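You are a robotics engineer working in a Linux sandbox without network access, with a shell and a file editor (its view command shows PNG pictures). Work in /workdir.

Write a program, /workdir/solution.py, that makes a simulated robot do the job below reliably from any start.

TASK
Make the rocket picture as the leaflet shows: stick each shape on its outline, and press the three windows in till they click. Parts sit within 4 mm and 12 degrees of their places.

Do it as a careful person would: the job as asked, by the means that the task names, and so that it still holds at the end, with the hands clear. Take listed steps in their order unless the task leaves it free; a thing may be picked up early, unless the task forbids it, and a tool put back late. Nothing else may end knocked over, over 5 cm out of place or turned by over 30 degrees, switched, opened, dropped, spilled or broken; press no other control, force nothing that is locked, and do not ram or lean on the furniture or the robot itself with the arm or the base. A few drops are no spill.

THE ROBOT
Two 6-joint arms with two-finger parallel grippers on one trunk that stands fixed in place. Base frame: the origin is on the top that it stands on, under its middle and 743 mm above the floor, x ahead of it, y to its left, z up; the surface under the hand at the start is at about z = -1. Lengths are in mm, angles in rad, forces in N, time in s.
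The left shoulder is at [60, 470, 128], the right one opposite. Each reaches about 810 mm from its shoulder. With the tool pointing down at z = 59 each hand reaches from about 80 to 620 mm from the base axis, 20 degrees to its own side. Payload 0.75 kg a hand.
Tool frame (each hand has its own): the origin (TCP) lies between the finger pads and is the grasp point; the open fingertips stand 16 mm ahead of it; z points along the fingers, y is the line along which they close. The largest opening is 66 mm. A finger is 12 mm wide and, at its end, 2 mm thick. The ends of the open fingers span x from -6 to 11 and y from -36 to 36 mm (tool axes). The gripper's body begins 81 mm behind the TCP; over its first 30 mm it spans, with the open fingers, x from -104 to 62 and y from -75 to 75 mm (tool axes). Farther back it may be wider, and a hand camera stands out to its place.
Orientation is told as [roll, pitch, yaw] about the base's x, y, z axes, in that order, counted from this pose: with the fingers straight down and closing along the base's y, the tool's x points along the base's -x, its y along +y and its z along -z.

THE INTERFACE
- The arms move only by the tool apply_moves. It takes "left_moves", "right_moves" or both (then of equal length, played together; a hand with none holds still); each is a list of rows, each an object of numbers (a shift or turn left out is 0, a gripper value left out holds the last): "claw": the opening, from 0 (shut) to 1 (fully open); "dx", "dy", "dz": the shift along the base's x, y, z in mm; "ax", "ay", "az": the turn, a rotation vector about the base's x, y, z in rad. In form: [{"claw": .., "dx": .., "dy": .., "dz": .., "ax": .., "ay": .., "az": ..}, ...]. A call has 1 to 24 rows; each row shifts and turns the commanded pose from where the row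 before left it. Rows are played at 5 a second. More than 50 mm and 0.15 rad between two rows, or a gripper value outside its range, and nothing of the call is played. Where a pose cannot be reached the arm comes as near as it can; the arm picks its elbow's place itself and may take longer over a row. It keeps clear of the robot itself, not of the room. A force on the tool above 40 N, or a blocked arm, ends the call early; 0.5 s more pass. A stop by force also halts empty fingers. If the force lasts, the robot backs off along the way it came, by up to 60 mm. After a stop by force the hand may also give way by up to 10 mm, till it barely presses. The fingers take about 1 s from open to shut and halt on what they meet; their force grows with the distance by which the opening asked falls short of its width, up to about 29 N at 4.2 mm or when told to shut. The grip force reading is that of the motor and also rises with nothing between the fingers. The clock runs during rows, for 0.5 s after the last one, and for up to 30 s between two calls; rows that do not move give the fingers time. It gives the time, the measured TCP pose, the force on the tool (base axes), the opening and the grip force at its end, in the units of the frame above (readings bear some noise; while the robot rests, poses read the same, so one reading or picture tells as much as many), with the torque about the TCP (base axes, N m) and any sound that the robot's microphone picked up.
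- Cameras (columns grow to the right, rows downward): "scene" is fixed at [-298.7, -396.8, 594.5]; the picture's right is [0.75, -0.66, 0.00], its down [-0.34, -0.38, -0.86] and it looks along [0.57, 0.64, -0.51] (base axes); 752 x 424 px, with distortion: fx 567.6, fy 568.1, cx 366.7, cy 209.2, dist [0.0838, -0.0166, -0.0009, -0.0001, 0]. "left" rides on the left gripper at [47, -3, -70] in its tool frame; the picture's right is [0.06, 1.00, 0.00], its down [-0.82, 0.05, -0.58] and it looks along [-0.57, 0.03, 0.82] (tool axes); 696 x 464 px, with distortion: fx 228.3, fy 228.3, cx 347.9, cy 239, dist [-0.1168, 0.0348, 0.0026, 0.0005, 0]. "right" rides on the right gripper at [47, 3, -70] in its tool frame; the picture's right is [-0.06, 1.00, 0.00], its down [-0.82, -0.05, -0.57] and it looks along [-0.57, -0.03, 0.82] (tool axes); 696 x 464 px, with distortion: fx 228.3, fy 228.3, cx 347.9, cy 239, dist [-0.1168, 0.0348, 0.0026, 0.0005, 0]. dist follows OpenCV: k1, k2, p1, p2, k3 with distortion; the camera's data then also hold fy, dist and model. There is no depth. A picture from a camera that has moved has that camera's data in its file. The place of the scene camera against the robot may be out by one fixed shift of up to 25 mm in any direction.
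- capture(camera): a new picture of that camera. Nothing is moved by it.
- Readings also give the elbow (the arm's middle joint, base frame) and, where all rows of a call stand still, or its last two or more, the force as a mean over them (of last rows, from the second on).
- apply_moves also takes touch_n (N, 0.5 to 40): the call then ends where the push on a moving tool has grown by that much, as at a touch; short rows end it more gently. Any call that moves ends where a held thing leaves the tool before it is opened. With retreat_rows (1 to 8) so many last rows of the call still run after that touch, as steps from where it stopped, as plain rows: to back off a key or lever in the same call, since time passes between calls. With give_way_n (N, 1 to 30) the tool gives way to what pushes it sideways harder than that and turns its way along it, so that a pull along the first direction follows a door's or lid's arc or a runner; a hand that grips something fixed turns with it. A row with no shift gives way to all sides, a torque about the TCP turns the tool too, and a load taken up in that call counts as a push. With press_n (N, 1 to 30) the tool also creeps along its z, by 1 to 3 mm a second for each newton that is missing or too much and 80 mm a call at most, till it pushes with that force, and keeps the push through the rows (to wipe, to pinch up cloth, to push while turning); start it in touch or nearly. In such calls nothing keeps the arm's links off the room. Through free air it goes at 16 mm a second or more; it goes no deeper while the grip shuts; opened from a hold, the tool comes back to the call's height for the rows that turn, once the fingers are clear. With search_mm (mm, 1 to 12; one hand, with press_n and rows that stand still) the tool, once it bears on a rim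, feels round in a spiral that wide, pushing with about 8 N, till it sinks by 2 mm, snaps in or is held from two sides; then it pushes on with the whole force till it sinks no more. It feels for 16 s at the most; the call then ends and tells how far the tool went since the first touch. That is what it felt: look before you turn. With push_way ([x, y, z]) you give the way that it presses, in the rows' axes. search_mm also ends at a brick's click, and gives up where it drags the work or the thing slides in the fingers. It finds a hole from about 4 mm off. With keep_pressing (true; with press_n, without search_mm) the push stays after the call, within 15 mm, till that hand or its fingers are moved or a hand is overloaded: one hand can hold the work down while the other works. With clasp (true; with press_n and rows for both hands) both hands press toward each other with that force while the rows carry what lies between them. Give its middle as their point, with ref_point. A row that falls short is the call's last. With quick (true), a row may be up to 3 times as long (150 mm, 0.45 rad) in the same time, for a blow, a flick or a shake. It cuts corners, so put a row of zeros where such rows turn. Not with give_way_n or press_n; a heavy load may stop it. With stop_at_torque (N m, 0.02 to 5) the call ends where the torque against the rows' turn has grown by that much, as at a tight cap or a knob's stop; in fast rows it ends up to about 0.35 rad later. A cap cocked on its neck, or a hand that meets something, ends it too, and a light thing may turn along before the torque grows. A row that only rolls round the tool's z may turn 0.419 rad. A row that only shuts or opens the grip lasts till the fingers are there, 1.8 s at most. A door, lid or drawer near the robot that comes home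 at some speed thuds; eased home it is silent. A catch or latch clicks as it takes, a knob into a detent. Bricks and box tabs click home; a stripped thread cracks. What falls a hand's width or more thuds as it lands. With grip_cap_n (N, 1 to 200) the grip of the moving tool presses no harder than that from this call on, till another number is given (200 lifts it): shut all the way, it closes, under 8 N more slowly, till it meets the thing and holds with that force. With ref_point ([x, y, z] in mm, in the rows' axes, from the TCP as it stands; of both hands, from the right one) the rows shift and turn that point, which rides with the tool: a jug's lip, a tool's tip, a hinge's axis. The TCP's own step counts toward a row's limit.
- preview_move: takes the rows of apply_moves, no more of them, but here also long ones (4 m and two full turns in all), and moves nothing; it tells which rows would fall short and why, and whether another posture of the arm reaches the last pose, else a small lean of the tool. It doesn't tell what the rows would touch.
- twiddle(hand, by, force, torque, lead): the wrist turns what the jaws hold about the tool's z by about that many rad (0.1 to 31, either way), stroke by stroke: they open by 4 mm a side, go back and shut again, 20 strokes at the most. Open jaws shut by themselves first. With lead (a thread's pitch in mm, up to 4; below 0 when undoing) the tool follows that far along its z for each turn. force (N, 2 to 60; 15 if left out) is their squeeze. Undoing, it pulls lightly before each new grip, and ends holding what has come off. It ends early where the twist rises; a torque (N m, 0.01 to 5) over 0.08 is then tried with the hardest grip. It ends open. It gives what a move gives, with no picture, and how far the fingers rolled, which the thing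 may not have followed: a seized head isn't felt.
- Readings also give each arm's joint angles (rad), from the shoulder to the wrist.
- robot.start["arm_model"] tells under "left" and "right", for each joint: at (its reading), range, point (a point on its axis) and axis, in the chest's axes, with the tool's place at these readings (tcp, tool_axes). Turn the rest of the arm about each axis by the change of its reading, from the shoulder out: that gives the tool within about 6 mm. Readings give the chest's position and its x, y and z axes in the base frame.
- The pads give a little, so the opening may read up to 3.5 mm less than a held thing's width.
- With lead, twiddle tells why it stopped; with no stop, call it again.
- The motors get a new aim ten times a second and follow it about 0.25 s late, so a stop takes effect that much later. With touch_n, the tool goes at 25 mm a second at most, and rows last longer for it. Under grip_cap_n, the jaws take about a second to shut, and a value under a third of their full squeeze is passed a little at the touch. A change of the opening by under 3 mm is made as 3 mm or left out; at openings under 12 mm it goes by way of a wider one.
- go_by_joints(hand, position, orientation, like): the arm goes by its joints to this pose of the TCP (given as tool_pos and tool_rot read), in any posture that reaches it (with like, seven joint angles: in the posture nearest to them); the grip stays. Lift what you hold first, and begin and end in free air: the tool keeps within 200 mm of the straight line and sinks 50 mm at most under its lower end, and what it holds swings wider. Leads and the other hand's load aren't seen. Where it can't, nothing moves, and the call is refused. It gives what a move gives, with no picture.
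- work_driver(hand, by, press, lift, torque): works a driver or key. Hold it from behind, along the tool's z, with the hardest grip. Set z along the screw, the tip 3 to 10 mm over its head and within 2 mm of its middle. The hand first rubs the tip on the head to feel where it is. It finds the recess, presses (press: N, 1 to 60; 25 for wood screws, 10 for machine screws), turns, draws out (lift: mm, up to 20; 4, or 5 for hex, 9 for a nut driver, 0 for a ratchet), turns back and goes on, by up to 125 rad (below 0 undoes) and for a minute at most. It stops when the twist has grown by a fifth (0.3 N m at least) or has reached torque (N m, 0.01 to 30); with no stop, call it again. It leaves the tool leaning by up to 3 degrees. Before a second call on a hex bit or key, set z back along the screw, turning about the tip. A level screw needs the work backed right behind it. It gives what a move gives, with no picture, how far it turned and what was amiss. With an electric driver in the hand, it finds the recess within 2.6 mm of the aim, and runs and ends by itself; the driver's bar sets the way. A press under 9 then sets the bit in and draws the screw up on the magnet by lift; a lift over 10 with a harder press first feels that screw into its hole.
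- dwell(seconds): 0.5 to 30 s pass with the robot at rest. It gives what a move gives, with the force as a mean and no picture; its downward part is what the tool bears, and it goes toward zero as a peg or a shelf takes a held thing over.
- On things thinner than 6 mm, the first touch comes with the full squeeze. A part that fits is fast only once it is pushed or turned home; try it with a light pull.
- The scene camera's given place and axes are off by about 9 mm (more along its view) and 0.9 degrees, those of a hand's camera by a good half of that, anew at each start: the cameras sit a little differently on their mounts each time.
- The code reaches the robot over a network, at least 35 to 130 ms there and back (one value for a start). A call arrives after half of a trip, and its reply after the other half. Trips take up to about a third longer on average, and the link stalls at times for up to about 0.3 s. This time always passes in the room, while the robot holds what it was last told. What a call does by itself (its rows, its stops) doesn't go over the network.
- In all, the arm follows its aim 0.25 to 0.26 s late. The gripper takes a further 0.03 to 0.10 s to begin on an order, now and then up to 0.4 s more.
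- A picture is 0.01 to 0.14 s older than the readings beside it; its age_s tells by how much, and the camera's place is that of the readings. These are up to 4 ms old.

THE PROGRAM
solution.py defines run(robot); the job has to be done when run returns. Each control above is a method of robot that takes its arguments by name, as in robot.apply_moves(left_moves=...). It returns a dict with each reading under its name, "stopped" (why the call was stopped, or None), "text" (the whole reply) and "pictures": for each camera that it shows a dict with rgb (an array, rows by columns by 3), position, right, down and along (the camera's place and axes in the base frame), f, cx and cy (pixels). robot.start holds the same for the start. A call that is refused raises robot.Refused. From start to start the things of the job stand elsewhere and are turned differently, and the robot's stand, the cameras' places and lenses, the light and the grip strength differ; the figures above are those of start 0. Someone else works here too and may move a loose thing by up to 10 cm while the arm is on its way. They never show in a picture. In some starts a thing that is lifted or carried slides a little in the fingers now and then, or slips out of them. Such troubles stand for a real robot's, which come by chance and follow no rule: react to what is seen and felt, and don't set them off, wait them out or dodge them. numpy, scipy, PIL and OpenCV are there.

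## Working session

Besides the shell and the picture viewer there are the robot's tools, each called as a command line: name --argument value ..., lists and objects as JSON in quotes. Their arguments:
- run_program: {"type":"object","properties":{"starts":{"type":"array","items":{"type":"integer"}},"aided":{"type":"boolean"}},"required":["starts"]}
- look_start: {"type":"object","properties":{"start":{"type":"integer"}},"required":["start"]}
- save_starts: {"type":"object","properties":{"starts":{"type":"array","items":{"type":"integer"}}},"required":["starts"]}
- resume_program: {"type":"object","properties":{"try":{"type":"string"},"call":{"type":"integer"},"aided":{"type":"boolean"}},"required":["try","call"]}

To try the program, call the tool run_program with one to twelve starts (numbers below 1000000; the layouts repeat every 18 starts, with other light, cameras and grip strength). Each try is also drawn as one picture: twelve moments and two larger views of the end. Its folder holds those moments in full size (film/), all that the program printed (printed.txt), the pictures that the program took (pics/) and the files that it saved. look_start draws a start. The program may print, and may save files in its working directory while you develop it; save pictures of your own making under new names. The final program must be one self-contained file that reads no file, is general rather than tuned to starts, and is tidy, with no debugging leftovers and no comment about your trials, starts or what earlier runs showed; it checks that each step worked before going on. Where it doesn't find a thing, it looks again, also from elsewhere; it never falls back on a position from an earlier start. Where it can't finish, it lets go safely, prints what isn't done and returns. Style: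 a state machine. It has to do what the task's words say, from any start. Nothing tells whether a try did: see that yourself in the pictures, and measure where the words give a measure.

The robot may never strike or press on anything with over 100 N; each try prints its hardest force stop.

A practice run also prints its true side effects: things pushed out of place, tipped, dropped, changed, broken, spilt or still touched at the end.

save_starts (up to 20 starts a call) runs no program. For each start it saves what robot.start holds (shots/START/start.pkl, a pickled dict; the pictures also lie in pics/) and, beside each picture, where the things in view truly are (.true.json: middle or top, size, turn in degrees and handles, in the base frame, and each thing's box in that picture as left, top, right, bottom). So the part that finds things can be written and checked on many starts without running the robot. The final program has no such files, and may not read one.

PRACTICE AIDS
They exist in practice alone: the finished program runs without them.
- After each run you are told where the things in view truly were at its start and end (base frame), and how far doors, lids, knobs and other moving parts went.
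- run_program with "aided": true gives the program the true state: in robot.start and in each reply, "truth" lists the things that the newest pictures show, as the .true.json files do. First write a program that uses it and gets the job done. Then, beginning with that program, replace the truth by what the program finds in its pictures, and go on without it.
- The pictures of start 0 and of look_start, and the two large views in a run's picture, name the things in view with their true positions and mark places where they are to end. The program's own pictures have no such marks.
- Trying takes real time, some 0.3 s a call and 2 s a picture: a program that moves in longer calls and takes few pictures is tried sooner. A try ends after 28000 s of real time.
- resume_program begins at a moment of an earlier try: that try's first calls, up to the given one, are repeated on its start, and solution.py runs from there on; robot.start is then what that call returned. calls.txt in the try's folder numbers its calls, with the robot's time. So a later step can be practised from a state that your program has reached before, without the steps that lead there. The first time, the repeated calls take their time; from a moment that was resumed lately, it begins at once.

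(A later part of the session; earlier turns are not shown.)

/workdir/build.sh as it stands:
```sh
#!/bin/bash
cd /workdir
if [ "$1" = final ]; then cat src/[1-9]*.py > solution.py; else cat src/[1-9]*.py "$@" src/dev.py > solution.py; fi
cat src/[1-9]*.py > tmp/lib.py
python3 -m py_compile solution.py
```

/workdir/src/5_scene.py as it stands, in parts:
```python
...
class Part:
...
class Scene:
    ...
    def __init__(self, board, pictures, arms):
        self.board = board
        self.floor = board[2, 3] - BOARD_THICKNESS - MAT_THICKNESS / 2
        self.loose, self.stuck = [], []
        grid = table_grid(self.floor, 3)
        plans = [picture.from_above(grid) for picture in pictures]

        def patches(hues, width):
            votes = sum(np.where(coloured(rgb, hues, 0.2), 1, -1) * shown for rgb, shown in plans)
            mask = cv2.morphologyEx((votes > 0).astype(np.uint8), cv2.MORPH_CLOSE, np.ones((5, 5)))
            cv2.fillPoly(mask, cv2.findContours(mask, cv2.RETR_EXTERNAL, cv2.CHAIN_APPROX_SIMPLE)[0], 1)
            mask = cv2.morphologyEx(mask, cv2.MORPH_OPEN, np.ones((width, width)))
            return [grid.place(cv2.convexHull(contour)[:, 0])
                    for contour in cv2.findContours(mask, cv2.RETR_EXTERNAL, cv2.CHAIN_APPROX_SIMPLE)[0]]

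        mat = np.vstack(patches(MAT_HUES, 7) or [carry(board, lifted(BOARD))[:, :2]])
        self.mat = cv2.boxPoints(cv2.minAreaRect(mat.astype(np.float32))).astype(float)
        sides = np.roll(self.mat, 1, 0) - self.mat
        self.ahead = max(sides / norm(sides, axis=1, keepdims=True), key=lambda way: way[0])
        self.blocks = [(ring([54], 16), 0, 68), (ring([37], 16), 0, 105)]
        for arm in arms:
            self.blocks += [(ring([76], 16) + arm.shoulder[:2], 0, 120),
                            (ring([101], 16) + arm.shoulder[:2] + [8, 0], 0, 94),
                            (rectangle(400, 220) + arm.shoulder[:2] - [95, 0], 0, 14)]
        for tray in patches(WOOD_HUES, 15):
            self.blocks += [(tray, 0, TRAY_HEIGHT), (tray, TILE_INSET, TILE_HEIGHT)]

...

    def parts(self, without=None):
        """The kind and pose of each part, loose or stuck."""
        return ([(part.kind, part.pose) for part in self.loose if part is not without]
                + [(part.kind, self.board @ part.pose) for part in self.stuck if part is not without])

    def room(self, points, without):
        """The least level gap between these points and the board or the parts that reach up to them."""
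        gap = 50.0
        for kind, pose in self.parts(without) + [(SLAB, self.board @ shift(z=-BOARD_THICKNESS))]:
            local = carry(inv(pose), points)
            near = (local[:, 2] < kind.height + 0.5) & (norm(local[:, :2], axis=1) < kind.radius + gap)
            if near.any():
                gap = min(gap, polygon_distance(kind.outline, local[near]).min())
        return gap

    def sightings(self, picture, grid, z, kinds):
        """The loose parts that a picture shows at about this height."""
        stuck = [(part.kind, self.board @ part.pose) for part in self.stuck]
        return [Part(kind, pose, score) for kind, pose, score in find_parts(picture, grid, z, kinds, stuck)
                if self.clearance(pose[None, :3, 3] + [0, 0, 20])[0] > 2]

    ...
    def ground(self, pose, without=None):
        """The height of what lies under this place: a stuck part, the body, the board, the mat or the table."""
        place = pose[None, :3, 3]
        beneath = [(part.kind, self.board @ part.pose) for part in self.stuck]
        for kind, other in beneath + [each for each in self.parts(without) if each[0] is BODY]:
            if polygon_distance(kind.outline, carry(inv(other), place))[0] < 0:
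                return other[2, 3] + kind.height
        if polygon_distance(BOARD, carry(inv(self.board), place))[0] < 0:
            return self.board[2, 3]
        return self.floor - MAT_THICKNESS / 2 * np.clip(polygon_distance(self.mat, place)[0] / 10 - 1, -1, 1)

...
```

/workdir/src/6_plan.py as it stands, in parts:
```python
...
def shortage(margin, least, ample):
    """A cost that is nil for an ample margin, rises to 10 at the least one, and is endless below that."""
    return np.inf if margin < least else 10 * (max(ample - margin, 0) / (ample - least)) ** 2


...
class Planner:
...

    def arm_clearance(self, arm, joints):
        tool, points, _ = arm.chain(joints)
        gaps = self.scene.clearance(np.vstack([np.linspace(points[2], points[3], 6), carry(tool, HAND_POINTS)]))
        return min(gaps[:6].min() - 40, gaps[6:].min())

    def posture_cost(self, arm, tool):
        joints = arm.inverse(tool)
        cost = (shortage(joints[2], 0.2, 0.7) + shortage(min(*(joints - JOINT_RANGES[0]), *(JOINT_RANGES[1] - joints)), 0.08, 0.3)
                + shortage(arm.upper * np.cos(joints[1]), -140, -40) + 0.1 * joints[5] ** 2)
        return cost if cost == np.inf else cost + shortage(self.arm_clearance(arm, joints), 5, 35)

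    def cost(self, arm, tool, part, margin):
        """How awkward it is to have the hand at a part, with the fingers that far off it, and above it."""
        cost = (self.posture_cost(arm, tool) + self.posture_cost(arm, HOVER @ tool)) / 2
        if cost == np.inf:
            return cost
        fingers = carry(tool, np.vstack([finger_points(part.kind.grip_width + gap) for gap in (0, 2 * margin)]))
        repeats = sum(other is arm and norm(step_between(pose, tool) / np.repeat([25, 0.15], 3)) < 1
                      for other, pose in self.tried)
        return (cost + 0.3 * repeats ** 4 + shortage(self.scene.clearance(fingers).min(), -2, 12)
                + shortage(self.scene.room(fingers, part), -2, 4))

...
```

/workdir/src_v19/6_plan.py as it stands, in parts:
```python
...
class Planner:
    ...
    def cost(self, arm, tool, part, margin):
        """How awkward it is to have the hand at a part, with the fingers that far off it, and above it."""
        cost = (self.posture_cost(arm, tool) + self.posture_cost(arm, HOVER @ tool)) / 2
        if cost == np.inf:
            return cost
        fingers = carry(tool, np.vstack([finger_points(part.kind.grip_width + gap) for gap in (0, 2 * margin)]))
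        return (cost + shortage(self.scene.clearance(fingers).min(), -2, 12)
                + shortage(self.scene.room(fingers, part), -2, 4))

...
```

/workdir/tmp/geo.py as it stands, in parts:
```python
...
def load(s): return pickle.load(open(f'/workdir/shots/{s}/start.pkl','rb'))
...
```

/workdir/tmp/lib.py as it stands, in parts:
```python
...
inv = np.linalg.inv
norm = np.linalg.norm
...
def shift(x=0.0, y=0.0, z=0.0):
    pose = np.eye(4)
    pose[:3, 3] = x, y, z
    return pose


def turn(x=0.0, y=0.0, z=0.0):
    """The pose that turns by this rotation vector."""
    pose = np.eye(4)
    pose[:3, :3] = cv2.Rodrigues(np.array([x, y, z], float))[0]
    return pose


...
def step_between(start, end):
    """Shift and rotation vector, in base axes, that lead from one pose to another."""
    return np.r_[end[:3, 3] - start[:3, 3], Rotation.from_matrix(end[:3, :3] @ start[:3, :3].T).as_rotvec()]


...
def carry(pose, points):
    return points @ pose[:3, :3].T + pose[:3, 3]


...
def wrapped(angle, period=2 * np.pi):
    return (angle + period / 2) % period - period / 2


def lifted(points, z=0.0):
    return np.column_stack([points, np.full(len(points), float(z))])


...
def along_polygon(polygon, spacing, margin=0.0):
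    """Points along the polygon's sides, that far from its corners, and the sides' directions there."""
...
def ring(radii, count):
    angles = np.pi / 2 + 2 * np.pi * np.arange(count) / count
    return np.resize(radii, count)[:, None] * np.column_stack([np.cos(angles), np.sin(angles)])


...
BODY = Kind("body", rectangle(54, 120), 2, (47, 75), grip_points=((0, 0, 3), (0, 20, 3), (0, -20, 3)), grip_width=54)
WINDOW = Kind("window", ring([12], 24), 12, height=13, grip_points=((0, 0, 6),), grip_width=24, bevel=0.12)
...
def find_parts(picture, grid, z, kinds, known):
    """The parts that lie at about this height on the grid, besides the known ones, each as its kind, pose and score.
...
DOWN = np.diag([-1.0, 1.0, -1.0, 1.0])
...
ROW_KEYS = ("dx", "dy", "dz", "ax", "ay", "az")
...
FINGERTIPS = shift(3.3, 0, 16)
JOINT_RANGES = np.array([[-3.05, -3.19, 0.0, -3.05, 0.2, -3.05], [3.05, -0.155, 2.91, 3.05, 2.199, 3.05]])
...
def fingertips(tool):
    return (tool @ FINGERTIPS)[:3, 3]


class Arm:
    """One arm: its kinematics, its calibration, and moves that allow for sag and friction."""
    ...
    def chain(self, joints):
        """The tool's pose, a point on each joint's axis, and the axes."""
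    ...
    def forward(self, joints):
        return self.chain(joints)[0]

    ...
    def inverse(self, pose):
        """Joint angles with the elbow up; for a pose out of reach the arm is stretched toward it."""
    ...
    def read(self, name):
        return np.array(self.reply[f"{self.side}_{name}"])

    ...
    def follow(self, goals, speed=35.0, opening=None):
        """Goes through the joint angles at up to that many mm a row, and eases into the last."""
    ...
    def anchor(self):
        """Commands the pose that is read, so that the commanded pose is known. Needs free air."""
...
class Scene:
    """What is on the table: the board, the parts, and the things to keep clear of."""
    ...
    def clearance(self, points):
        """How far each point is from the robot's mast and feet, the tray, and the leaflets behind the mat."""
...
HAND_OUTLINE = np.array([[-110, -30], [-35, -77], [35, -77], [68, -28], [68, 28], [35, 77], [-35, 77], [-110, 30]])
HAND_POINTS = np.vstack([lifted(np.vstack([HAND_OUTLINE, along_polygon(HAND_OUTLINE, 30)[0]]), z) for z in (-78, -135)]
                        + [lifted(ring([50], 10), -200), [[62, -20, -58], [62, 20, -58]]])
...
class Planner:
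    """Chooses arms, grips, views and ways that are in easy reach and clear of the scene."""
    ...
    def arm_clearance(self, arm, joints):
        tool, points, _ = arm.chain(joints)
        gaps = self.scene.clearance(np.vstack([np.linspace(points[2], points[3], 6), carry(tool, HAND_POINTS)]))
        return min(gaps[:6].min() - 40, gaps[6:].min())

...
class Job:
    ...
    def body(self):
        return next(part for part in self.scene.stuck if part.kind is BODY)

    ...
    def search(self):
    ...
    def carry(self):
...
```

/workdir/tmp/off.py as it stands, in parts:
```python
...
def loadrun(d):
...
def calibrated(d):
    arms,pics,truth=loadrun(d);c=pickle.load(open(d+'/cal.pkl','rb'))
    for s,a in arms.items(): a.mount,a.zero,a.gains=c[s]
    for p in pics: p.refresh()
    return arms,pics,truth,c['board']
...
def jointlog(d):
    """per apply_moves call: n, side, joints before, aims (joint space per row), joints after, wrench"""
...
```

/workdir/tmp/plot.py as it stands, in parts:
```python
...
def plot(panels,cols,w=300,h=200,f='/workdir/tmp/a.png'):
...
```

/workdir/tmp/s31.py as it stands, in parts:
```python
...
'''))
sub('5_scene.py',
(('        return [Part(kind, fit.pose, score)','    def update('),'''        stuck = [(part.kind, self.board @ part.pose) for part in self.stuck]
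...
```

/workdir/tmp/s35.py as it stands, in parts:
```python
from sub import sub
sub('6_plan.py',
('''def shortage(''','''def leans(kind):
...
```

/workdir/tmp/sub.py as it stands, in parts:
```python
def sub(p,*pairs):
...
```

```bash
cd /workdir && grep -n -A40 'RECOVER pink' runs/023_start33/dbg.txt | head -70 | cut -c1-200; cat tmp/off.py | head -70; cat tmp/mkres.py; cat tmp/e24.py | tail -20
```

```text
438:[366] RECOVER pink star
439-[368] LOOK_ROUND pink star
440-[369]   travel [ 0.87 -1.53  0.8  -0.24 -0.24 -0.12]
441-[371]   travel [ 0.24 -0.15  1.24 -0.18 -0.21  0.25]
442-[372]   seen blue star [ 0.97  1.01 -0.58  0.09 -0.24 -0.29] 0.78
443-[372] SEARCH pink star
444-[373]   travel [ 0.02 -0.71 -1.33  0.1  -0.06  0.05]
445-[389]   travel [ 0.57  1.1   2.05  0.14 -0.3  -0.02]
446-[403] CHOOSE pink star
447-[404]   plans [(7.3, True)]
448-[404] INSPECT pink star
449-[407]   travel [ 0.71 -0.12 -0.36 -0.05 -0.    0.02]
450-[408]   seen pink star [ 0.46 -0.72  0.14 -0.07 -0.2  -1.39] 0.92
451-[408]   seen blue star [ 0.79 -1.85 -0.57 -0.04 -0.39 -0.17] 0.76
452-[409]   travel [-0.96  3.19 -1.06  0.52 -0.01  0.05]
453-[410]   seen pink star [-0.29 -0.07  1.05  0.05  0.02 -0.39] 0.94
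454-[410]   crossing [ 0.14  0.07 -0.72] 0.14 0.4
455-[410] PICK pink star
456-[411]   descend [-0.31  0.34  0.64]
457-[412]   grip 21.3 20.5 0.4
458-[414] CHOOSE pink star
459-[415]   plans [(7.6, True)]
460-[415] INSPECT pink star
461-[416]   travel [ 1.17 -0.05  0.54 -0.06 -0.05 -0.03]
462-[417]   seen blue star [ 0.11  0.26 -0.05  0.01 -0.33  0.09] 0.77
463-[417]   seen pink star [   3.17   -7.71   -0.02    0.1    -0.13 -159.51] 0.88
464-[418]   travel [-0.98  2.2  -1.04  0.54  0.19  0.23]
465-[419]   seen pink star [-0.53 -0.14  0.87 -0.01 -0.05 -1.  ] 0.95
466-[419]   crossing [ 0.22  0.19 -0.98] 0.26 0.1
467-[419] CHOOSE pink star
468-[420]   plans [(13.1, True)]
469-[420] INSPECT pink star
470-[421]   >> {'left hand out of reach, approached as far as the arm can': "row 4 (row 4: the arm would meet the robot's body; short by 9.0 mm and 0.07 rad)"}
471-[421] !! stopped out of reach
472:[421] RECOVER pink star
473-[423] CHOOSE pink star
474-[424]   plans [(13.4, True)]
475-[424] INSPECT pink star
476-[425]   >> {'left hand out of reach, approached as far as the arm can': "row 1 (row 1: the arm would meet the robot's body; short by 16.0 mm and 0.087 rad)"}
477-[425] !! stopped out of reach
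478:[425] RECOVER pink star
479-[427] CHOOSE pink star
480-[428]   plans [(16.1, True)]
481-[428] INSPECT pink star
482-[429]   >> {'left hand out of reach, approached as far as the arm can': "row 1 (row 1: the arm would meet the robot's body; short by 4.0 mm and 0.035 rad)"}
483-[429] !! stopped out of reach
484:[429] RECOVER pink star
485-[431] CHOOSE pink star
486-[432]   plans [(16.5, True)]
487-[432] INSPECT pink star
488-[433]   >> {'left hand out of reach, approached as far as the arm can': "row 2 (row 2: the arm would meet the robot's body; short by 12.0 mm and 0.07 rad)"}
489-[433] !! stopped out of reach
490:[433] RECOVER pink star
491-[435] CHOOSE pink star
492-[436]   plans [(18.2, True)]
493-[436] INSPECT pink star
494-[437]   >> {'left hand out of reach, approached as far as the arm can': "row 1 (row 1: the arm would meet the robot's body; short by 3.0 mm and 0.017 rad)"}
495-[437] !! stopped out of reach
496:[437] RECOVER pink star
497-[439] CHOOSE pink star
498-[440]   plans [(21.2, True)]
499-[440] INSPECT pink star
500-[441]   >> {'left hand out of reach, approached as far as the arm can': "row 2 (row 2: the arm would meet the robot's body; short by 7.0 mm and 0.035 rad)"}
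501-[441] !! stopped out of reach
502:[441] RECOVER pink star
503-[443] CHOOSE pink star
504-[444]   plans [(37.7, True)]
505-[444] INSPECT pink star
506-[445]   >> {'left hand out of reach, approached as far as the arm can': "row 2 (row 2: the arm would meet the robot's body; short by 24.0 mm and 0.105 rad)"}
507-[445] !! stopped out of reach
import sys,glob,pickle,time;sys.path.insert(0,'/workdir/tmp')
exec(compile(''.join(open(f).read() for f in sorted(glob.glob('/workdir/src/[1-9]*.py'))),'/workdir/tmp/lib.py','exec'))
dbg=lambda *a:None
np.set_printoptions(precision=2,suppress=True,linewidth=200)
class Fake:
    def __init__(s,start): s.start=start
NMAX=10**6
def loadlog(d):
    log=pickle.load(open(d+"/log.pkl","rb"))[:NMAX]
    for l in log:
        if 'png' in l:
            for p in l['r']['pictures'].values(): p['rgb']=cv2.imdecode(l['png'],1);p['n']=l['n']
    return log
def loadrun(d):
    log=loadlog(d);rb=Fake(log[0]['r']);arms={s:Arm(rb,s) for s in('left','right')};pics=[];truth={}
    for l in log:
        for t in l['r'].get('truth',[]): truth[(t['name'],round(t['centre'][0]/4),round(t['centre'][1]/4))]=t
        if 'left_tool_pos' in l['r']:
            for a in arms.values(): a.reply=l['r']
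        if l['call']=='capture' and l['kw']['camera']!='scene':
            c=l['kw']['camera'];pics.append(Picture(l['r']['pictures'][c],arms[c]))
    return arms,pics,list(truth.values())
def tpose(t): return shift(*t['centre'])@turn(z=np.radians(t['yaw']))
def calibrated(d):
    arms,pics,truth=loadrun(d);c=pickle.load(open(d+'/cal.pkl','rb'))
    for s,a in arms.items(): a.mount,a.zero,a.gains=c[s]
    for p in pics: p.refresh()
    return arms,pics,truth,c['board']
SURV=sorted(glob.glob('/workdir/runs/00[78]_*'))
def montage(ims,c,f='/workdir/tmp/a.png'):
    H=max(i.shape[0] for i in ims);W=max(i.shape[1] for i in ims)
    ims=[np.pad(np.clip(i,0,255).astype(np.uint8),((0,H-i.shape[0]),(0,W-i.shape[1]),(0,0))) for i in ims]
    while len(ims)%c: ims.append(0*ims[0])
    cv2.imwrite(f,np.vstack([np.hstack(ims[i:i+c]) for i in range(0,len(ims),c)])[:,:,::-1])
def gauge(truth,board):
    B=tpose([t for t in truth if t['name']=='picture board'][0])@shift(z=2);return board@inv(B)
def jointlog(d):
    """per apply_moves call: n, side, joints before, aims (joint space per row), joints after, wrench"""
    log=pickle.load(open(d+'/log.pkl','rb'));rb=Fake(log[0]['r']);arms={s:Arm(rb,s) for s in('left','right')};out=[]
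    for l in log[1:]:
        if l['call']=='go_by_joints': a=arms[l['kw']['hand']];a.aim=a.reading()
        if l['call']=='apply_moves':
            s='left' if 'left_moves' in l['kw'] else 'right';a=arms[s];q0=a.inverse(a.reading());A=[]
            for r in l['kw'][s+'_moves']: a.aim=stepped(a.aim,np.array([r.get(k,0) for k in ROW_KEYS]));A.append(a.inverse(a.aim))
            a.reply=l['r'];out.append((l['n'],a,q0,np.array(A),a.inverse(a.reading()),np.r_[a.read('wrist_force'),a.read('ft_torque')*1000],a.read('joint angles')[[0,1,3,4,5,6]]))
        if 'left_tool_pos' in l['r']:
            for a in arms.values(): a.reply=l['r']
    return out
Picture.n=property(lambda s:s.data['n'])
"""mkres.py rundir > prelude for resumed experiments: resumed_job(robot) gives a calibrated Job"""
import sys;import off;off.NMAX=60
from off import *
d=sys.argv[1];arms,pics,truth,board=calibrated(d);A=list(arms.values());sc=Scene(board,pics[:14],A)
L=lambda a:'np.array(%r)'%(np.asarray(a).round(6).tolist(),)
print('\ndef resumed_job(robot):')
print("    for s in ('left','right'): robot.start.setdefault('pictures',{})[s]=robot.capture(camera=s)['pictures'][s]")
print("    robot.start['arm_model']=%r"%(A[0].robot.start['arm_model'],))
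print("    robot.start.update({k:v for k,v in robot.dwell(seconds=0.5).items() if k!='pictures'})")
print("    job=Job(robot)")
for i,a in enumerate(A): print(f"    a=job.arms[{i}];a.mount={L(a.mount)};a.drawn_mount={L(a.drawn_mount)};a.zero={L(a.zero)};a.gains={L(a.gains)}.astype(np.float32);a.anchor()")
print(f"    sc=job.scene=Scene.__new__(Scene);sc.board={L(board)};sc.floor={float(sc.floor)};sc.mat={L(sc.mat)};sc.ahead={L(sc.ahead)};sc.loose=[];sc.stuck=[]")
print("    sc.blocks=["+','.join(f'({L(p)},{i},{t})' for p,i,t in sc.blocks)+"]")
print(f"    job.planner=Planner(sc,job.arms);job.G={L(gauge(truth,board))}")
print("    return job")
print("def tpose(t): return shift(*t['centre'])@turn(z=np.radians(t['yaw']))")
def run(robot):
    job=resumed_job(robot);sc=job.scene;a=job.arms[0]
    def tr(tag):
        T=robot.capture(camera='scene')['truth']+robot.capture(camera='left')['truth']
        b=[t for t in T if 'board' in t['name']][0];B=tpose(b);P={}
        for t in T:
            if t['name'][0] in 'nfr':
                r=inv(B)@tpose(t)@shift(y={'n':-7.75}.get(t['name'][0],0));P[min(range(6),key=lambda k:apart(OUTLINES[k][1],r))]=(t,B@r)
        print(tag,b['centre'],b['yaw'],b['tilt'],'|',' '.join(f"{k}:{[int(v) for v in P[k][0]['centre']+[P[k][0]['yaw']]]}" for k in sorted(P)))
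        sc.board=job.G@B@shift(z=2);return {k:job.G@p@shift(z=-5) for k,(t,p) in P.items()}
    P=tr('start')
    for k,x,y in ((0,-14,-12),(1,14,-12),(2,-15,-4),(3,15,-4),(4,-36,19),(5,-26,0)):
        g=sc.board@OUTLINES[k][1];t=g@shift(x,y,3)@turn(z=np.pi/2)@DOWN@inv(FINGERTIPS)
        job.travel(a,HOVER@t,66);job.part=Part(FLAME,shift(0,0,-99));job.sight_board(job.look(a));g=sc.board@OUTLINES[k][1];t=g@shift(x,y,4)@turn(z=np.pi/2)@DOWN@inv(FINGERTIPS)
        a.set_fingers(0);a.descend(t,2);w=g[:3,0]*-np.sign(x);tr(f'{k} before')
        a.follow([a.inverse(shift(*(w*12))@t)],1.5);tr(f'{k} pushed');a.follow([a.inverse(shift(*(w*5))@t)],2);a.rise(38);a.set_fingers(66);tr(f'{k} after ')
```

```bash
cd /workdir/tmp && cat > q32.py <<'E'
import off;off.NMAX=60
from off import *
d='../runs/023_start33';arms,pics,truth,board=calibrated(d);A=list(arms.values());sc=Scene(board,pics[:14],A);pl=Planner(sc,A)
for n,a,q0,Q,q1,w,j in jointlog(d):
    if n in (407,409,416,418,421,425,429,433,437,441,445):
        a=A[0]
        T=a.forward(Q[-1]);pts=carry(T,HAND_POINTS);r=norm(pts[:,:2]-a.shoulder[:2],axis=1);k=sc.clearance(pts).argmin()
        print(n,len(Q),'goal',Q[-1],T[:3,3],'got',q1-Q[-1],'clr',round(pl.arm_clearance(a,Q[-1])),[round(pl.arm_clearance(a,q)) for q in Q[:6]],'pt',HAND_POINTS[k],pts[k]-a.shoulder*[1,1,0],'minr',r.min().round(),pts[r.argmin(),2].round())
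print(A[0].zero)
E
timeout 300 python3 q32.py; ls *.py | tr '\n' ' '; ls ../runs/021_start26 ../runs/020_start26
```

```text
407 2 goal [-1.25 -1.44  2.12  0.14  1.26  0.18] [149.46 284.73  59.53] got [-0.    0.01  0.01 -0.    0.   -0.  ] clr 60 [59, 60] pt [ 62. -20. -58.] [  63.81 -150.68  135.38] minr 163.0 156.0
409 7 goal [-1.36 -1.58  2.3   0.1   1.22  0.09] [108.82 325.78  50.16] got [ 0.    0.01  0.   -0.   -0.    0.  ] clr 37 [45, 42, 39, 38, 36, 36] pt [ 62. -20. -58.] [  23.51 -109.44  126.04] minr 112.0 126.0
416 7 goal [-1.26 -1.45  2.12  0.15  1.26  0.2 ] [149.9  284.19  59.64] got [-0.    0.01  0.01 -0.    0.   -0.  ] clr 60 [41, 46, 55, 60, 62, 62] pt [ 62. -20. -58.] [  65.32 -150.51  135.52] minr 163.0 156.0
418 7 goal [-1.37 -1.58  2.3   0.11  1.22  0.1 ] [109.25 325.23  50.26] got [-0.  0.  0.  0. -0.  0.] clr 38 [45, 41, 39, 38, 36, 36] pt [ 62. -20. -58.] [  25.01 -109.28  126.16] minr 112.0 126.0
421 10 goal [-1.35 -1.58  2.36  0.31  1.32  0.33] [143.95 370.73  56.64] got [-0.01  0.   -0.03 -0.11 -0.05 -0.11] clr 23 [32, 27, 25, 24, 22, 22] pt [ 35. -77. -78.] [  2.61 -91.11 137.61] minr 89.0 143.0
425 6 goal [-1.35 -1.58  2.36  0.31  1.32  0.33] [143.95 370.73  56.64] got [-0.01 -0.07 -0.06 -0.11  0.04 -0.09] clr 23 [31, 26, 23, 22, 22, 23] pt [ 35. -77. -78.] [  2.61 -91.11 137.61] minr 89.0 143.0
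429 10 goal [-1.22 -1.62  2.41  0.03  1.36 -0.03] [ 94.78 388.81  54.42] got [-0.13 -0.06 -0.13  0.17  0.07  0.25] clr 22 [50, 44, 38, 33, 26, 23] pt [ 62. -20. -58.] [  6.05 -69.82 135.99] minr 70.0 136.0
433 10 goal [-1.22 -1.62  2.41  0.03  1.36 -0.03] [ 94.78 388.81  54.42] got [-0.09 -0.09 -0.14  0.13  0.13  0.22] clr 22 [61, 55, 46, 38, 29, 24] pt [ 62. -20. -58.] [  6.05 -69.82 135.99] minr 70.0 136.0
437 7 goal [-1.35 -1.58  2.36  0.31  1.32  0.33] [143.95 370.73  56.64] got [ 0.03 -0.12 -0.11 -0.12  0.18 -0.1 ] clr 23 [55, 41, 30, 25, 22, 22] pt [ 35. -77. -78.] [  2.61 -91.11 137.61] minr 89.0 143.0
441 10 goal [-1.22 -1.62  2.41  0.03  1.36 -0.03] [ 94.78 388.81  54.42] got [-0.07 -0.09 -0.15  0.13  0.17  0.21] clr 22 [67, 59, 53, 42, 31, 25] pt [ 62. -20. -58.] [  6.05 -69.82 135.99] minr 70.0 136.0
445 7 goal [-1.35 -1.58  2.36  0.31  1.32  0.33] [143.95 370.73  56.64] got [ 0.04 -0.13 -0.1  -0.11  0.21 -0.09] clr 23 [58, 40, 31, 25, 22, 22] pt [ 35. -77. -78.] [  2.61 -91.11 137.61] minr 89.0 143.0
[ 0.02  0.   -0.01 -0.05  0.02  0.01]
a.py b.py b2.py b3.py b4.py b5.py c1.py d0.py d1.py d2.py d3.py d4.py d5.py e1.py e2.py e20.py e21.py e22.py e23.py e24.py e3.py e4.py e5.py e6.py e7.py e8.py f1.py geo.py j1.py j2.py lay.py lib.py mkd.py mkres.py mo.py mont.py off.py p1.py plot.py q1.py q10.py q11.py q12.py q13.py q14.py q15.py q2.py q20.py q21.py q22.py q23.py q24.py q25.py q26.py q27.py q28.py q29.py q3.py q30.py q31.py q32.py q4.py q5.py q6.py q7.py q8.py q9.py r35.py rel.py s30.py s31.py s32.py s33.py s34.py s35.py sub.py tr0.py trk.py zoom.py ../runs/020_start26:
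calls.txt
dbg.txt
end.pkl
film
film.png
log.pkl
pics
prev.pkl
printed.txt
solution.py

../runs/021_start26:
calls.txt
dbg.txt
end.pkl
film
film.png
log.pkl
pics
prev.pkl
printed.txt
solution.py
```

```bash
cd /workdir/tmp && cat e21.py; cat q28.py | head -30
```

```text
LIMIT = 900
def run(robot):
    import time, pickle
    a = Arm(robot, 'left'); b = Arm(robot, 'right'); out = []
    b.follow([b.inverse(b.home)])
    a.follow([a.inverse(shift(330, 250, 170) @ DOWN)], opening=30); a.anchor()
    t0 = time.time(); rng = np.random.default_rng(0)
    for k in range(100000):
        if time.time() - t0 > 330: break
        if k % 3: r, an = rng.uniform(130, 230), rng.uniform(-1.8, 0.6); x, y = 60 + r * np.cos(an), 470 + r * np.sin(an)
        else: r, an = rng.uniform(65, 140), rng.uniform(-0.6, 1.7); x, y = r * np.cos(an), r * np.sin(an)
        yaw, pitch = rng.uniform(-np.pi, np.pi), rng.choice([0, 0, 0.2, -0.2, 0.4, -0.4, 0.6, -0.6])
        g = shift(x, y, -12) @ turn(z=yaw) @ turn(y=pitch) @ DOWN @ inv(FINGERTIPS)
        top = shift(z=80) @ g
        q = a.inverse(g); q1 = a.inverse(top); q0 = a.inverse(a.aim)
        if min(*(q - JOINT_RANGES[0]), *(JOINT_RANGES[1] - q), *(q1 - JOINT_RANGES[0]), *(JOINT_RANGES[1] - q1)) < 0.08: continue
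        P = [a.forward(q0 + (q1 - q0) * s) for s in np.linspace(0, 1, 5)]
        rows = [dict(zip(ROW_KEYS, map(float, step_between(u, v)))) for u, v in zip(P, P[1:])] + [dict(dz=-4.0)] * 20
        try: r = robot.preview_move(left_moves=rows)
        except robot.Refused as e: r = dict(text='REF ' + str(e))
        out.append((x, y, yaw, pitch, r['text']))
    pickle.dump(out, open('prev.pkl', 'wb'))
    print(len(out))
from off import *
import off;off.NMAX=130;ims=[]
for s,ns in((33,(108,114,126,128)),(34,(100,)),(31,(127,))):
    d=f'/workdir/runs/022_start{s}'
    arms,pics,truth,board=calibrated(d);A=list(arms.values())
    st=[(FLAME,board@p) for _,p in OUTLINES[:2]];tgt=board@OUTLINES[2][1]@shift(x=3.5)
    for p in pics:
        if p.n in ns:
            r=p.without(st);c=p.project(tgt[:3,3]).astype(int);h=int(45*228/p.camera[2,3])
            im=cv2.resize(cv2.getRectSubPix(p.rgb.clip(0,255).astype(np.uint8),(2*h,2*h),tuple(map(float,c))),(400,400),interpolation=cv2.INTER_CUBIC);ims.append(im)
            g=grid_round(tgt[:2,3],150,tgt[2,3]+13,1.5);plan=r.from_above(g)
            for q,sc in shape_guesses(r,FLAME,g,plan,tgt[2,3]):
                f=fit_guess(p,FLAME,q);print(s,p.n,vector_of(inv(tgt)@q),vector_of(inv(tgt)@f.pose),f.share)
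                for P,col in((q,(0,255,255)),(f.pose,(0,255,0))):
                    cv2.polylines(im,[((p.project(carry(P,lifted(FLAME.outline,10)))-c)*200/h+200).astype(np.int32)],True,col,1)
montage(ims,3)
```

```bash
cd /workdir/tmp && cat > e25.py <<'E'

LIMIT = 900
def run(robot):
    import time, pickle
    a = Arm(robot, 'left'); b = Arm(robot, 'right'); out = []
    b.follow([b.inverse(b.home)])
    a.follow([a.inverse(shift(330, 330, 170) @ DOWN)], opening=66); a.anchor()
    t0 = time.time(); rng = np.random.default_rng(0)
    for k in range(100000):
        if time.time() - t0 > 240: break
        an = rng.uniform(-1.8, 0.6); w = np.array([np.cos(an), np.sin(an), 0])
        yaw, pitch, z = rng.uniform(-np.pi, np.pi), rng.choice([0, 0, 0.2, -0.2, 0.4, -0.4, 0.6, -0.6]), rng.choice([3, 41, 49, 49, 90, 150])
        g = shift(*([60, 470, z] + 250 * w)) @ turn(z=yaw) @ turn(y=pitch) @ DOWN @ inv(FINGERTIPS)
        Q = np.array([a.inverse(shift(*(-8 * i * w)) @ g) for i in range(21)])
        ok = (np.minimum(Q - JOINT_RANGES[0], JOINT_RANGES[1] - Q).min(1) > 0.08) & (a.upper * np.cos(Q[:, 1]) > -140)
        n = int(np.argmin(np.r_[ok, False])) - 1
        if n < 3: continue
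        q0 = a.inverse(a.aim)
        P = [a.forward(q0 + (Q[0] - q0) * s) for s in np.linspace(0, 1, 5)]
        rows = [dict(zip(ROW_KEYS, map(float, step_between(u, v)))) for u, v in zip(P, P[1:])] + [dict(dx=float(-8 * w[0]), dy=float(-8 * w[1]))] * n
        try: r = robot.preview_move(left_moves=rows)
        except robot.Refused as e: r = dict(text='REF ' + str(e))
        out.append((Q[:n + 1], r['text']))
    pickle.dump(out, open('prev.pkl', 'wb'))
    print(len(out))
E
cd .. && ./build.sh tmp/e25.py
```

```text
(no output)
```

run_program --starts '[26]' --aided true

```text
start 26: the program ran to its end; ended at 181 s after 1876 calls; force stops 0; side effects: none; picture: runs/026_start26/film.png
truly, at the start (base frame, mm): picture board middle [301.0, 129.0, -6.0], turned -86.0 degrees; rocket body middle [257.0, 271.0, -3.0], turned -84.0 degrees; nose cone middle [366.0, -73.0, -3.0], turned -91.0 degrees; flame shape middle [303.0, 371.0, -3.0], turned -114.0 degrees; flame shape middle [228.0, 473.0, -4.0], turned 174.0 degrees; flame shape middle [49.0, 156.0, -4.0], turned -84.0 degrees; flame shape middle [263.0, -92.0, -3.0], turned 55.0 degrees; star shape middle [270.0, -226.0, -4.0], turned 101.0 degrees; star shape middle [190.0, 354.0, -3.0], turned 92.0 degrees; star shape middle [143.0, -68.0, -4.0], turned -139.0 degrees; star shape middle [369.0, 301.0, -3.0], turned -68.0 degrees; window disc middle [234.0, -147.0, -1.0], turned 175.0 degrees; window disc middle [360.0, -141.0, -1.0], turned -60.0 degrees; window disc middle [123.0, 273.0, -3.0], turned -109.0 degrees; leaflet middle [573.0, 148.0, 123.0], turned -83.0 degrees; letter tile middle [321.0, -274.0, 18.0], turned -86.0 degrees
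truly, at the end (base frame, mm): picture board middle [301.0, 129.0, -6.0], turned -86.0 degrees; rocket body middle [257.0, 271.0, -3.0], turned -84.0 degrees; nose cone middle [366.0, -73.0, -3.0], turned -91.0 degrees; flame shape middle [303.0, 371.0, -3.0], turned -114.0 degrees; flame shape middle [228.0, 473.0, -4.0], turned 174.0 degrees; flame shape middle [49.0, 156.0, -4.0], turned -84.0 degrees; flame shape middle [263.0, -92.0, -3.0], turned 55.0 degrees; star shape middle [270.0, -226.0, -4.0], turned 101.0 degrees; star shape middle [190.0, 354.0, -3.0], turned 92.0 degrees; star shape middle [143.0, -68.0, -4.0], turned -139.0 degrees; star shape middle [369.0, 301.0, -3.0], turned -68.0 degrees; window disc middle [234.0, -147.0, -1.0], turned 175.0 degrees; window disc middle [360.0, -141.0, -1.0], turned -60.0 degrees; window disc middle [123.0, 273.0, -3.0], turned -109.0 degrees; letter tile middle [331.0, -398.0, 18.0], turned -86.0 degrees; letter tile middle [246.0, -404.0, 18.0], turned -86.0 degrees
1872
JUDGE 0/13 r150.7/2!! n209.7/5!! f224.9/1!! f309.8/73!! f167.4/29!! f179.8/114!! s283.3/29!! s193.3/34!! s187.2/19!! s100.3/18!! w276.4/5!! w273.5/5!! w208.0/3!!
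```

```bash
cd /workdir && ./build.sh; cd tmp && cat > q33.py <<'E'
import off,re,collections;off.NMAX=60
from off import *
d='../runs/023_start26';arms,pics,truth,board=calibrated(d);A=list(arms.values());sc=Scene(board,pics[:14],A);pl=Planner(sc,A);a=A[0]
D=pickle.load(open('../runs/026_start26/prev.pkl','rb'));C=collections.Counter();bad=[];good=[]
for Q,t in D:
    m=re.search(r'\(row (\d+): ([^;)]*)',t)
    C[m.group(2) if m else t[:40]]+=1
    if m:
        k=int(m.group(1))-4
        if k>=1: bad.append(Q[k]);good.append(Q[k-1])
    else: good.append(Q[-1])
print(C,len(bad),len(good))
def feat(q):
    T,P,_=a.chain(q);pts=carry(T,HAND_POINTS);u=(P[2]-P[1])/a.upper;s=np.clip((pts-P[1])@u,0,a.upper);dd=norm(pts-P[1]-s[:,None]*u,axis=1)
    return pl.arm_clearance(a,q),dd.min(),s[dd.argmin()],*HAND_POINTS[dd.argmin()]
B=np.array([feat(q) for q in bad]);G=np.array([feat(q) for q in good])
import matplotlib;matplotlib.use('Agg');import matplotlib.pyplot as plt
f,x=plt.subplots(1,2,figsize=(11,4.5));x[0].plot(G[:,0],G[:,1],'g.',B[:,0],B[:,1],'r.',ms=3);x[0].grid()
g,b=G[G[:,0]>5],B[B[:,0]>5];x[1].plot(g[:,2],g[:,1],'g.',b[:,2],b[:,1],'r.',ms=3);x[1].grid();plt.tight_layout();plt.savefig('a.png',dpi=80)
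print(b[np.argsort(-b[:,1])][:15])
E
timeout 300 python3 q33.py
```

```text
Counter({"the arm would meet the robot's body": 1207, 'every row is in reach': 665}) 1190 1855Traceback (most recent call last):
  File "/workdir/tmp/q33.py", line 17, in <module>
    import matplotlib;matplotlib.use('Agg');import matplotlib.pyplot as plt
    ^^^^^^^^^^^^^^^^^
ModuleNotFoundError: No module named 'matplotlib'
```

```bash
cd /workdir/tmp && python3 - <<'E'
s=open('q33.py').read().split('import matplotlib')[0]
s+='''
g,b=G[G[:,0]>5],B[B[:,0]>5];print(len(g),len(b))
print(b[np.argsort(-b[:,1])][:200:10])
for lo in range(50,130,5): print(lo,((g[:,1]>=lo)&(g[:,1]<lo+5)).sum(),((b[:,1]>=lo)&(b[:,1]<lo+5)).sum(),end=' | ')
pickle.dump((good,bad),open('gb.pkl','wb'))
'''
open('q33.py','w').write(s)
E
timeout 300 python3 q33.py
```

```text
Counter({"the arm would meet the robot's body": 1207, 'every row is in reach': 665}) 1190 1855
1617 916
[[  45.89  118.63   47.66   68.    -28.    -78.  ]
 [  40.99  114.08   26.86   62.    -20.    -58.  ]
 [   7.29  111.73   35.77  -35.    -77.   -135.  ]
 [  37.1   109.97   27.59   43.25  -64.75  -78.  ]
 [  10.38  107.7     0.     59.75   40.25  -78.  ]
 [  10.57  106.16   29.57   35.    -77.   -135.  ]
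 [  29.83  104.36   20.39   68.    -28.    -78.  ]
 [   6.29  102.87    0.    -47.5    69.17  -78.  ]
 [  30.78  101.58   15.37   59.75   40.25  -78.  ]
 [   6.37  100.59    0.    -72.5    53.5  -135.  ]
 [  27.98   99.37    4.51   62.    -20.    -58.  ]
 [   6.28   98.55    0.     43.25  -64.75  -78.  ]
 [  10.96   96.82   15.47  -35.    -77.   -135.  ]
 [   9.07   96.33    0.     35.    -77.    -78.  ]
 [  72.18   95.74   47.92   62.     20.    -58.  ]
 [  10.96   94.86   13.27   17.5   -77.   -135.  ]
 [  10.96   94.46   15.42  -35.    -77.   -135.  ]
 [  38.45   93.91   29.24  -72.5   -53.5   -78.  ]
 [  31.64   93.31   17.38  -47.5   -69.17  -78.  ]
 [   8.85   92.82   11.63   43.25  -64.75 -135.  ]]
50 24 12 | 55 23 22 | 60 40 45 | 65 70 54 | 70 66 57 | 75 121 120 | 80 146 128 | 85 226 173 | 90 223 102 | 95 157 53 | 100 134 38 | 105 78 27 | 110 75 23 | 115 55 7 | 120 54 0 | 125 33 0 | 
```

```bash
cd /workdir/tmp && cat > q34.py <<'E'
import off;off.NMAX=3
from off import *
from scipy.optimize import minimize
arms,_,_=loadrun('../runs/023_start26');a=arms['left'];good,bad=pickle.load(open('gb.pkl','rb'))
Q=np.array(good+bad);y=np.r_[np.ones(len(good)),-np.ones(len(bad))]
C=[a.chain(q) for q in Q];T=np.array([c[0] for c in C]);U=np.array([(c[1][2]-c[1][1])/a.upper for c in C])
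def model(v,K):
    S=v[3:].reshape(K,4);S=np.vstack([S,S*[1,-1,1,1]]);p=np.einsum('nij,kj->nki',T[:,:3,:3],S[:,:3])+T[:,None,:3,3]-a.shoulder
    d1=norm(p-np.clip(p[...,2:],-128,v[0])*[0,0,1],axis=2)
    s=np.clip((p*U[:,None]).sum(2),0,a.upper);d2=norm(p-s[...,None]*U[:,None],axis=2)+v[1]
    return (np.minimum(d1,d2)-S[:,3]).min(1)
for init in ([[60,0,-80,110],[0,50,-100,110],[-60,0,-100,100]],[[60,0,-80,110],[0,50,-100,110],[-60,0,-100,100],[0,20,-20,90]]):
    K=len(init);v0=np.r_[0,0,0,np.ravel(init)]
    r=minimize(lambda v:np.logaddexp(0,-y*model(v,K)/2).sum()+1e-3*((v-v0)**2).sum(),v0,method='BFGS',options=dict(maxiter=150));m=model(r.x,K)
    print(r.fun,r.x[:2],r.x[3:].reshape(-1,4),'bad',np.percentile(m[y<0],[1,50,90,99,100]),'good',np.percentile(m[y>0],[0,1,10]))
E
timeout 500 python3 q34.py
```

```text
1888.4797756405621 [-94.64  71.98] [[   0.62  -35.97  -23.32  139.21]
 [  -1.38   34.9   -86.62  162.16]
 [-117.47   45.47 -125.67   97.  ]] bad [-20.48  -3.08   4.13  12.75  23.3 ] good [-22.18 -13.92  -2.66]
2172.889371016575 [-91.51  71.84] [[  20.33   37.13    8.59  106.3 ]
 [  -1.05   35.33  -48.75  150.29]
 [-113.69   43.39 -133.35  101.62]
 [  -2.18   13.97  -23.11   84.4 ]] bad [-19.02  -2.78   5.41  19.41  33.47] good [-18.07 -11.74  -3.46]
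```

```bash
cd /workdir/tmp && cat > q35.py <<'E'
import off;off.NMAX=3
from off import *
arms,_,_=loadrun('../runs/023_start26');a=arms['left'];good,bad=pickle.load(open('gb.pkl','rb'))
R=[]
for q in bad:
    T=a.forward(q);f=fingertips(T)-a.shoulder*[1,1,0];an=np.arctan2(f[1],f[0]);yaw=np.arctan2(-T[0,1],T[1,1]);p=np.arcsin(-(turn(z=-yaw)@T)[0,2])
    R.append((round(p,1),round(f[2]),wrapped(yaw-an),norm(f[:2]),an,*q))
R=np.array(R)
for p in (0,0.4,-0.4):
  for z in (3,49,90,150):
    S=R[(R[:,0]==p)&(R[:,1]==z)];o=[]
    for lo in np.arange(0,3.14,0.393):
        s=S[(abs(S[:,2])>=lo)&(abs(S[:,2])<lo+.393),3];o.append(f'{s.min():.0f}-{s.max():.0f}' if len(s) else '-')
    print(p,z,*o,sep='\t')
E
timeout 500 python3 q35.py
```

```text
0	3	122-146	146-170	154-170	162-178	162-178	162-178	146-170	154-154
0	49	130-130	130-154	138-162	146-162	154-162	146-162	138-154	138-138
0	90	-	-	-	-	-	-	-	-
0	150	-	-	-	-	-	-	-	-
0.4	3	98-122	114-130	138-162	154-162	178-194	194-202	202-234	-
0.4	49	106-122	114-138	130-154	138-162	154-170	162-178	170-178	-
0.4	90	106-106	98-114	90-130	98-138	138-138	-	-	-
0.4	150	-	-	-	-	-	-	-	-
-0.4	3	186-202	194-194	194-194	170-194	154-170	146-162	114-138	-
-0.4	49	-	-	162-170	154-170	154-162	130-154	122-138	114-122
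-0.4	90	-	-	-	-	122-122	90-130	90-122	-
-0.4	150	-	-	-	-	-	-	-	-
```

```bash
cd /workdir/tmp && cat > q36.py <<'E'
import off;off.NMAX=3
from off import *
arms,_,_=loadrun('../runs/023_start26');a=arms['left'];good,bad=pickle.load(open('gb.pkl','rb'))
T=np.array([a.forward(q) for q in bad])
for back in (-110,-85):
  O=HAND_OUTLINE.copy();O[O==-110]=back
  H=np.vstack([lifted(np.vstack([O, along_polygon(O, 30)[0]]), z) for z in (-78, -135)]+ [lifted(ring([50], 10), -200), [[62, -20, -58], [62, 20, -58]]])
  p=np.einsum('nij,kj->nki',T[:,:3,:3],H)+T[:,None,:3,3]-a.shoulder*[1,1,0]+[0,0,9]
  for r1,h1,r2,h2 in ((76,120,101,94),(76,175,101,94),(84,175,101,94),(84,190,101,94),(90,175,101,94),(90,190,101,100),(84,190,101,120),(95,190,101,120)):
    c=np.minimum(np.maximum(norm(p[...,:2],axis=2)-r1*.99,p[...,2]-h1),np.maximum(norm(p[...,:2]-[8,0],axis=2)-r2*.99,p[...,2]-h2)).min(1)
    print(back,r1,h1,r2,h2,np.percentile(c,[1,10,50,90,97,99,100]))
E
timeout 500 python3 q36.py
```

```text
-110 76 120 101 94 [-15.27  -2.95  22.11  37.99  56.65  64.66  73.68]
-110 76 175 101 94 [-36.85 -15.31   3.91  18.22  30.65  38.44  46.01]
-110 84 175 101 94 [-44.77 -22.4   -1.1   14.3   24.21  30.52  38.09]
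-110 84 190 101 94 [-46.   -23.66  -2.24  11.05  22.73  30.52  38.09]
-110 90 175 101 94 [-48.36 -23.    -6.09  11.3   19.82  24.79  32.15]
-110 90 190 101 100 [-50.71 -29.43  -6.95   6.13  16.79  24.58  32.15]
-110 84 190 101 120 [-46.   -25.68  -6.2    9.04  22.26  29.49  32.22]
-110 95 190 101 120 [-55.66 -33.72 -13.05   3.22  12.39  19.63  27.2 ]
-85 76 120 101 94 [-13.85  -1.47  22.11  38.    56.65  64.66  73.68]
-85 76 175 101 94 [-23.84 -12.78   4.84  20.32  31.03  38.44  46.01]
-85 84 175 101 94 [-31.   -19.3   -0.41  15.71  24.4   30.52  38.09]
-85 84 190 101 94 [-38.   -21.52  -0.92  12.68  23.11  30.52  38.09]
-85 90 175 101 94 [-31.   -23.    -5.09  11.94  19.98  24.79  32.15]
-85 90 190 101 100 [-38.43 -26.03  -6.05   8.37  17.17  24.58  32.15]
-85 84 190 101 120 [-38.   -22.41  -5.93  11.48  22.65  29.49  32.22]
-85 95 190 101 120 [-42.55 -30.7  -12.48   4.01  12.97  19.63  27.2 ]
```

```bash
cd /workdir && cp -r src src_v20 && cd tmp && cat sub.py && cat e22.py && python3 - <<'E'
from sub import sub
sub('5_scene.py',
("self.loose, self.stuck = [], []","self.loose, self.stuck, self.windows = [], [], []"),
("(ring([76], 16) + arm.shoulder[:2], 0, 120)","(ring([88], 16) + arm.shoulder[:2], 0, 180)"),
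(("    def parts(self, without=None):","    def room("),'''    def fitted(self):
        """The kind and pose of each part of the picture so far: the shapes on the board, the windows in the body."""
        shapes = [(part.kind, self.board @ part.pose) for part in self.stuck]
        return shapes + [(WINDOW, pose @ place) for kind, pose in shapes if kind is BODY for place in self.windows]

    def parts(self, without=None):
        """The kind and pose of each part, fitted or loose."""
        return self.fitted() + [(part.kind, part.pose) for part in self.loose if part is not without]

'''),
("""        stuck = [(part.kind, self.board @ part.pose) for part in self.stuck]
        return [Part(kind, pose, score) for kind, pose, score in find_parts(picture, grid, z, kinds, stuck)
""","""        return [Part(kind, pose, score) for kind, pose, score in find_parts(picture, grid, z, kinds, self.fitted())
"""),
("""        beneath = [(part.kind, self.board @ part.pose) for part in self.stuck]
        for kind, other in beneath + ""","""        for kind, other in self.fitted() + """))
sub('6_plan.py',
("""        return cost if cost == np.inf else cost + shortage(self.arm_clearance(arm, joints), 5, 35)
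""","""        if cost == np.inf:
            return cost
        repeats = sum(other is arm and norm(step_between(pose, tool) / np.repeat([25, 0.15], 3)) < 1
                      for other, pose in self.tried)
        return cost + 0.6 * repeats ** 4 + shortage(self.arm_clearance(arm, joints), 5, 35)
"""),
("""        repeats = sum(other is arm and norm(step_between(pose, tool) / np.repeat([25, 0.15], 3)) < 1
                      for other, pose in self.tried)
        return (cost + 0.3 * repeats ** 4 + shortage(self.scene.clearance(fingers).min(), -2, 12)
""","""        return (cost + shortage(self.scene.clearance(fingers).min(), -2, 12)
"""),
("""    def arm_clearance(""",'''    def shun(self, arm, tool):
        """Makes a pose much dearer that the hand did not get to."""
        self.tried += [(arm, tool)] * 3

    def arm_clearance('''))
E
sed -n 1,200p ../src/5_scene.py | grep -n -A12 'def fitted'
```

```text
def sub(p,*pairs):
    p='/workdir/src/'+p;s=open(p).read()
    for a,b in pairs:
        if isinstance(a,tuple):
            i=s.index(a[0]);j=s.index(a[1],i);s=s[:i]+b+s[j:]
        else:
            assert s.count(a)==1,(p,a,s.count(a));s=s.replace(a,b)
    open(p,'w').write(s)

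_goal = Job.goal
def _g(self):
    g = _goal(self)
    if self.step.misses == 0 and (self.step.kind in (BODY, NOSE) or self.step is self.steps[2]): g = g @ shift(3.5, 0, 0)
    return g
Job.goal = _g
54:    def fitted(self):
55-        """The kind and pose of each part of the picture so far: the shapes on the board, the windows in the body."""
56-        shapes = [(part.kind, self.board @ part.pose) for part in self.stuck]
57-        return shapes + [(WINDOW, pose @ place) for kind, pose in shapes if kind is BODY for place in self.windows]
58-
59-    def parts(self, without=None):
60-        """The kind and pose of each part, fitted or loose."""
61-        return self.fitted() + [(part.kind, part.pose) for part in self.loose if part is not without]
62-
63-    def room(self, points, without):
64-        """The least level gap between these points and the board or the parts that reach up to them."""
65-        gap = 50.0
66-        for kind, pose in self.parts(without) + [(SLAB, self.board @ shift(z=-BOARD_THICKNESS))]:
```

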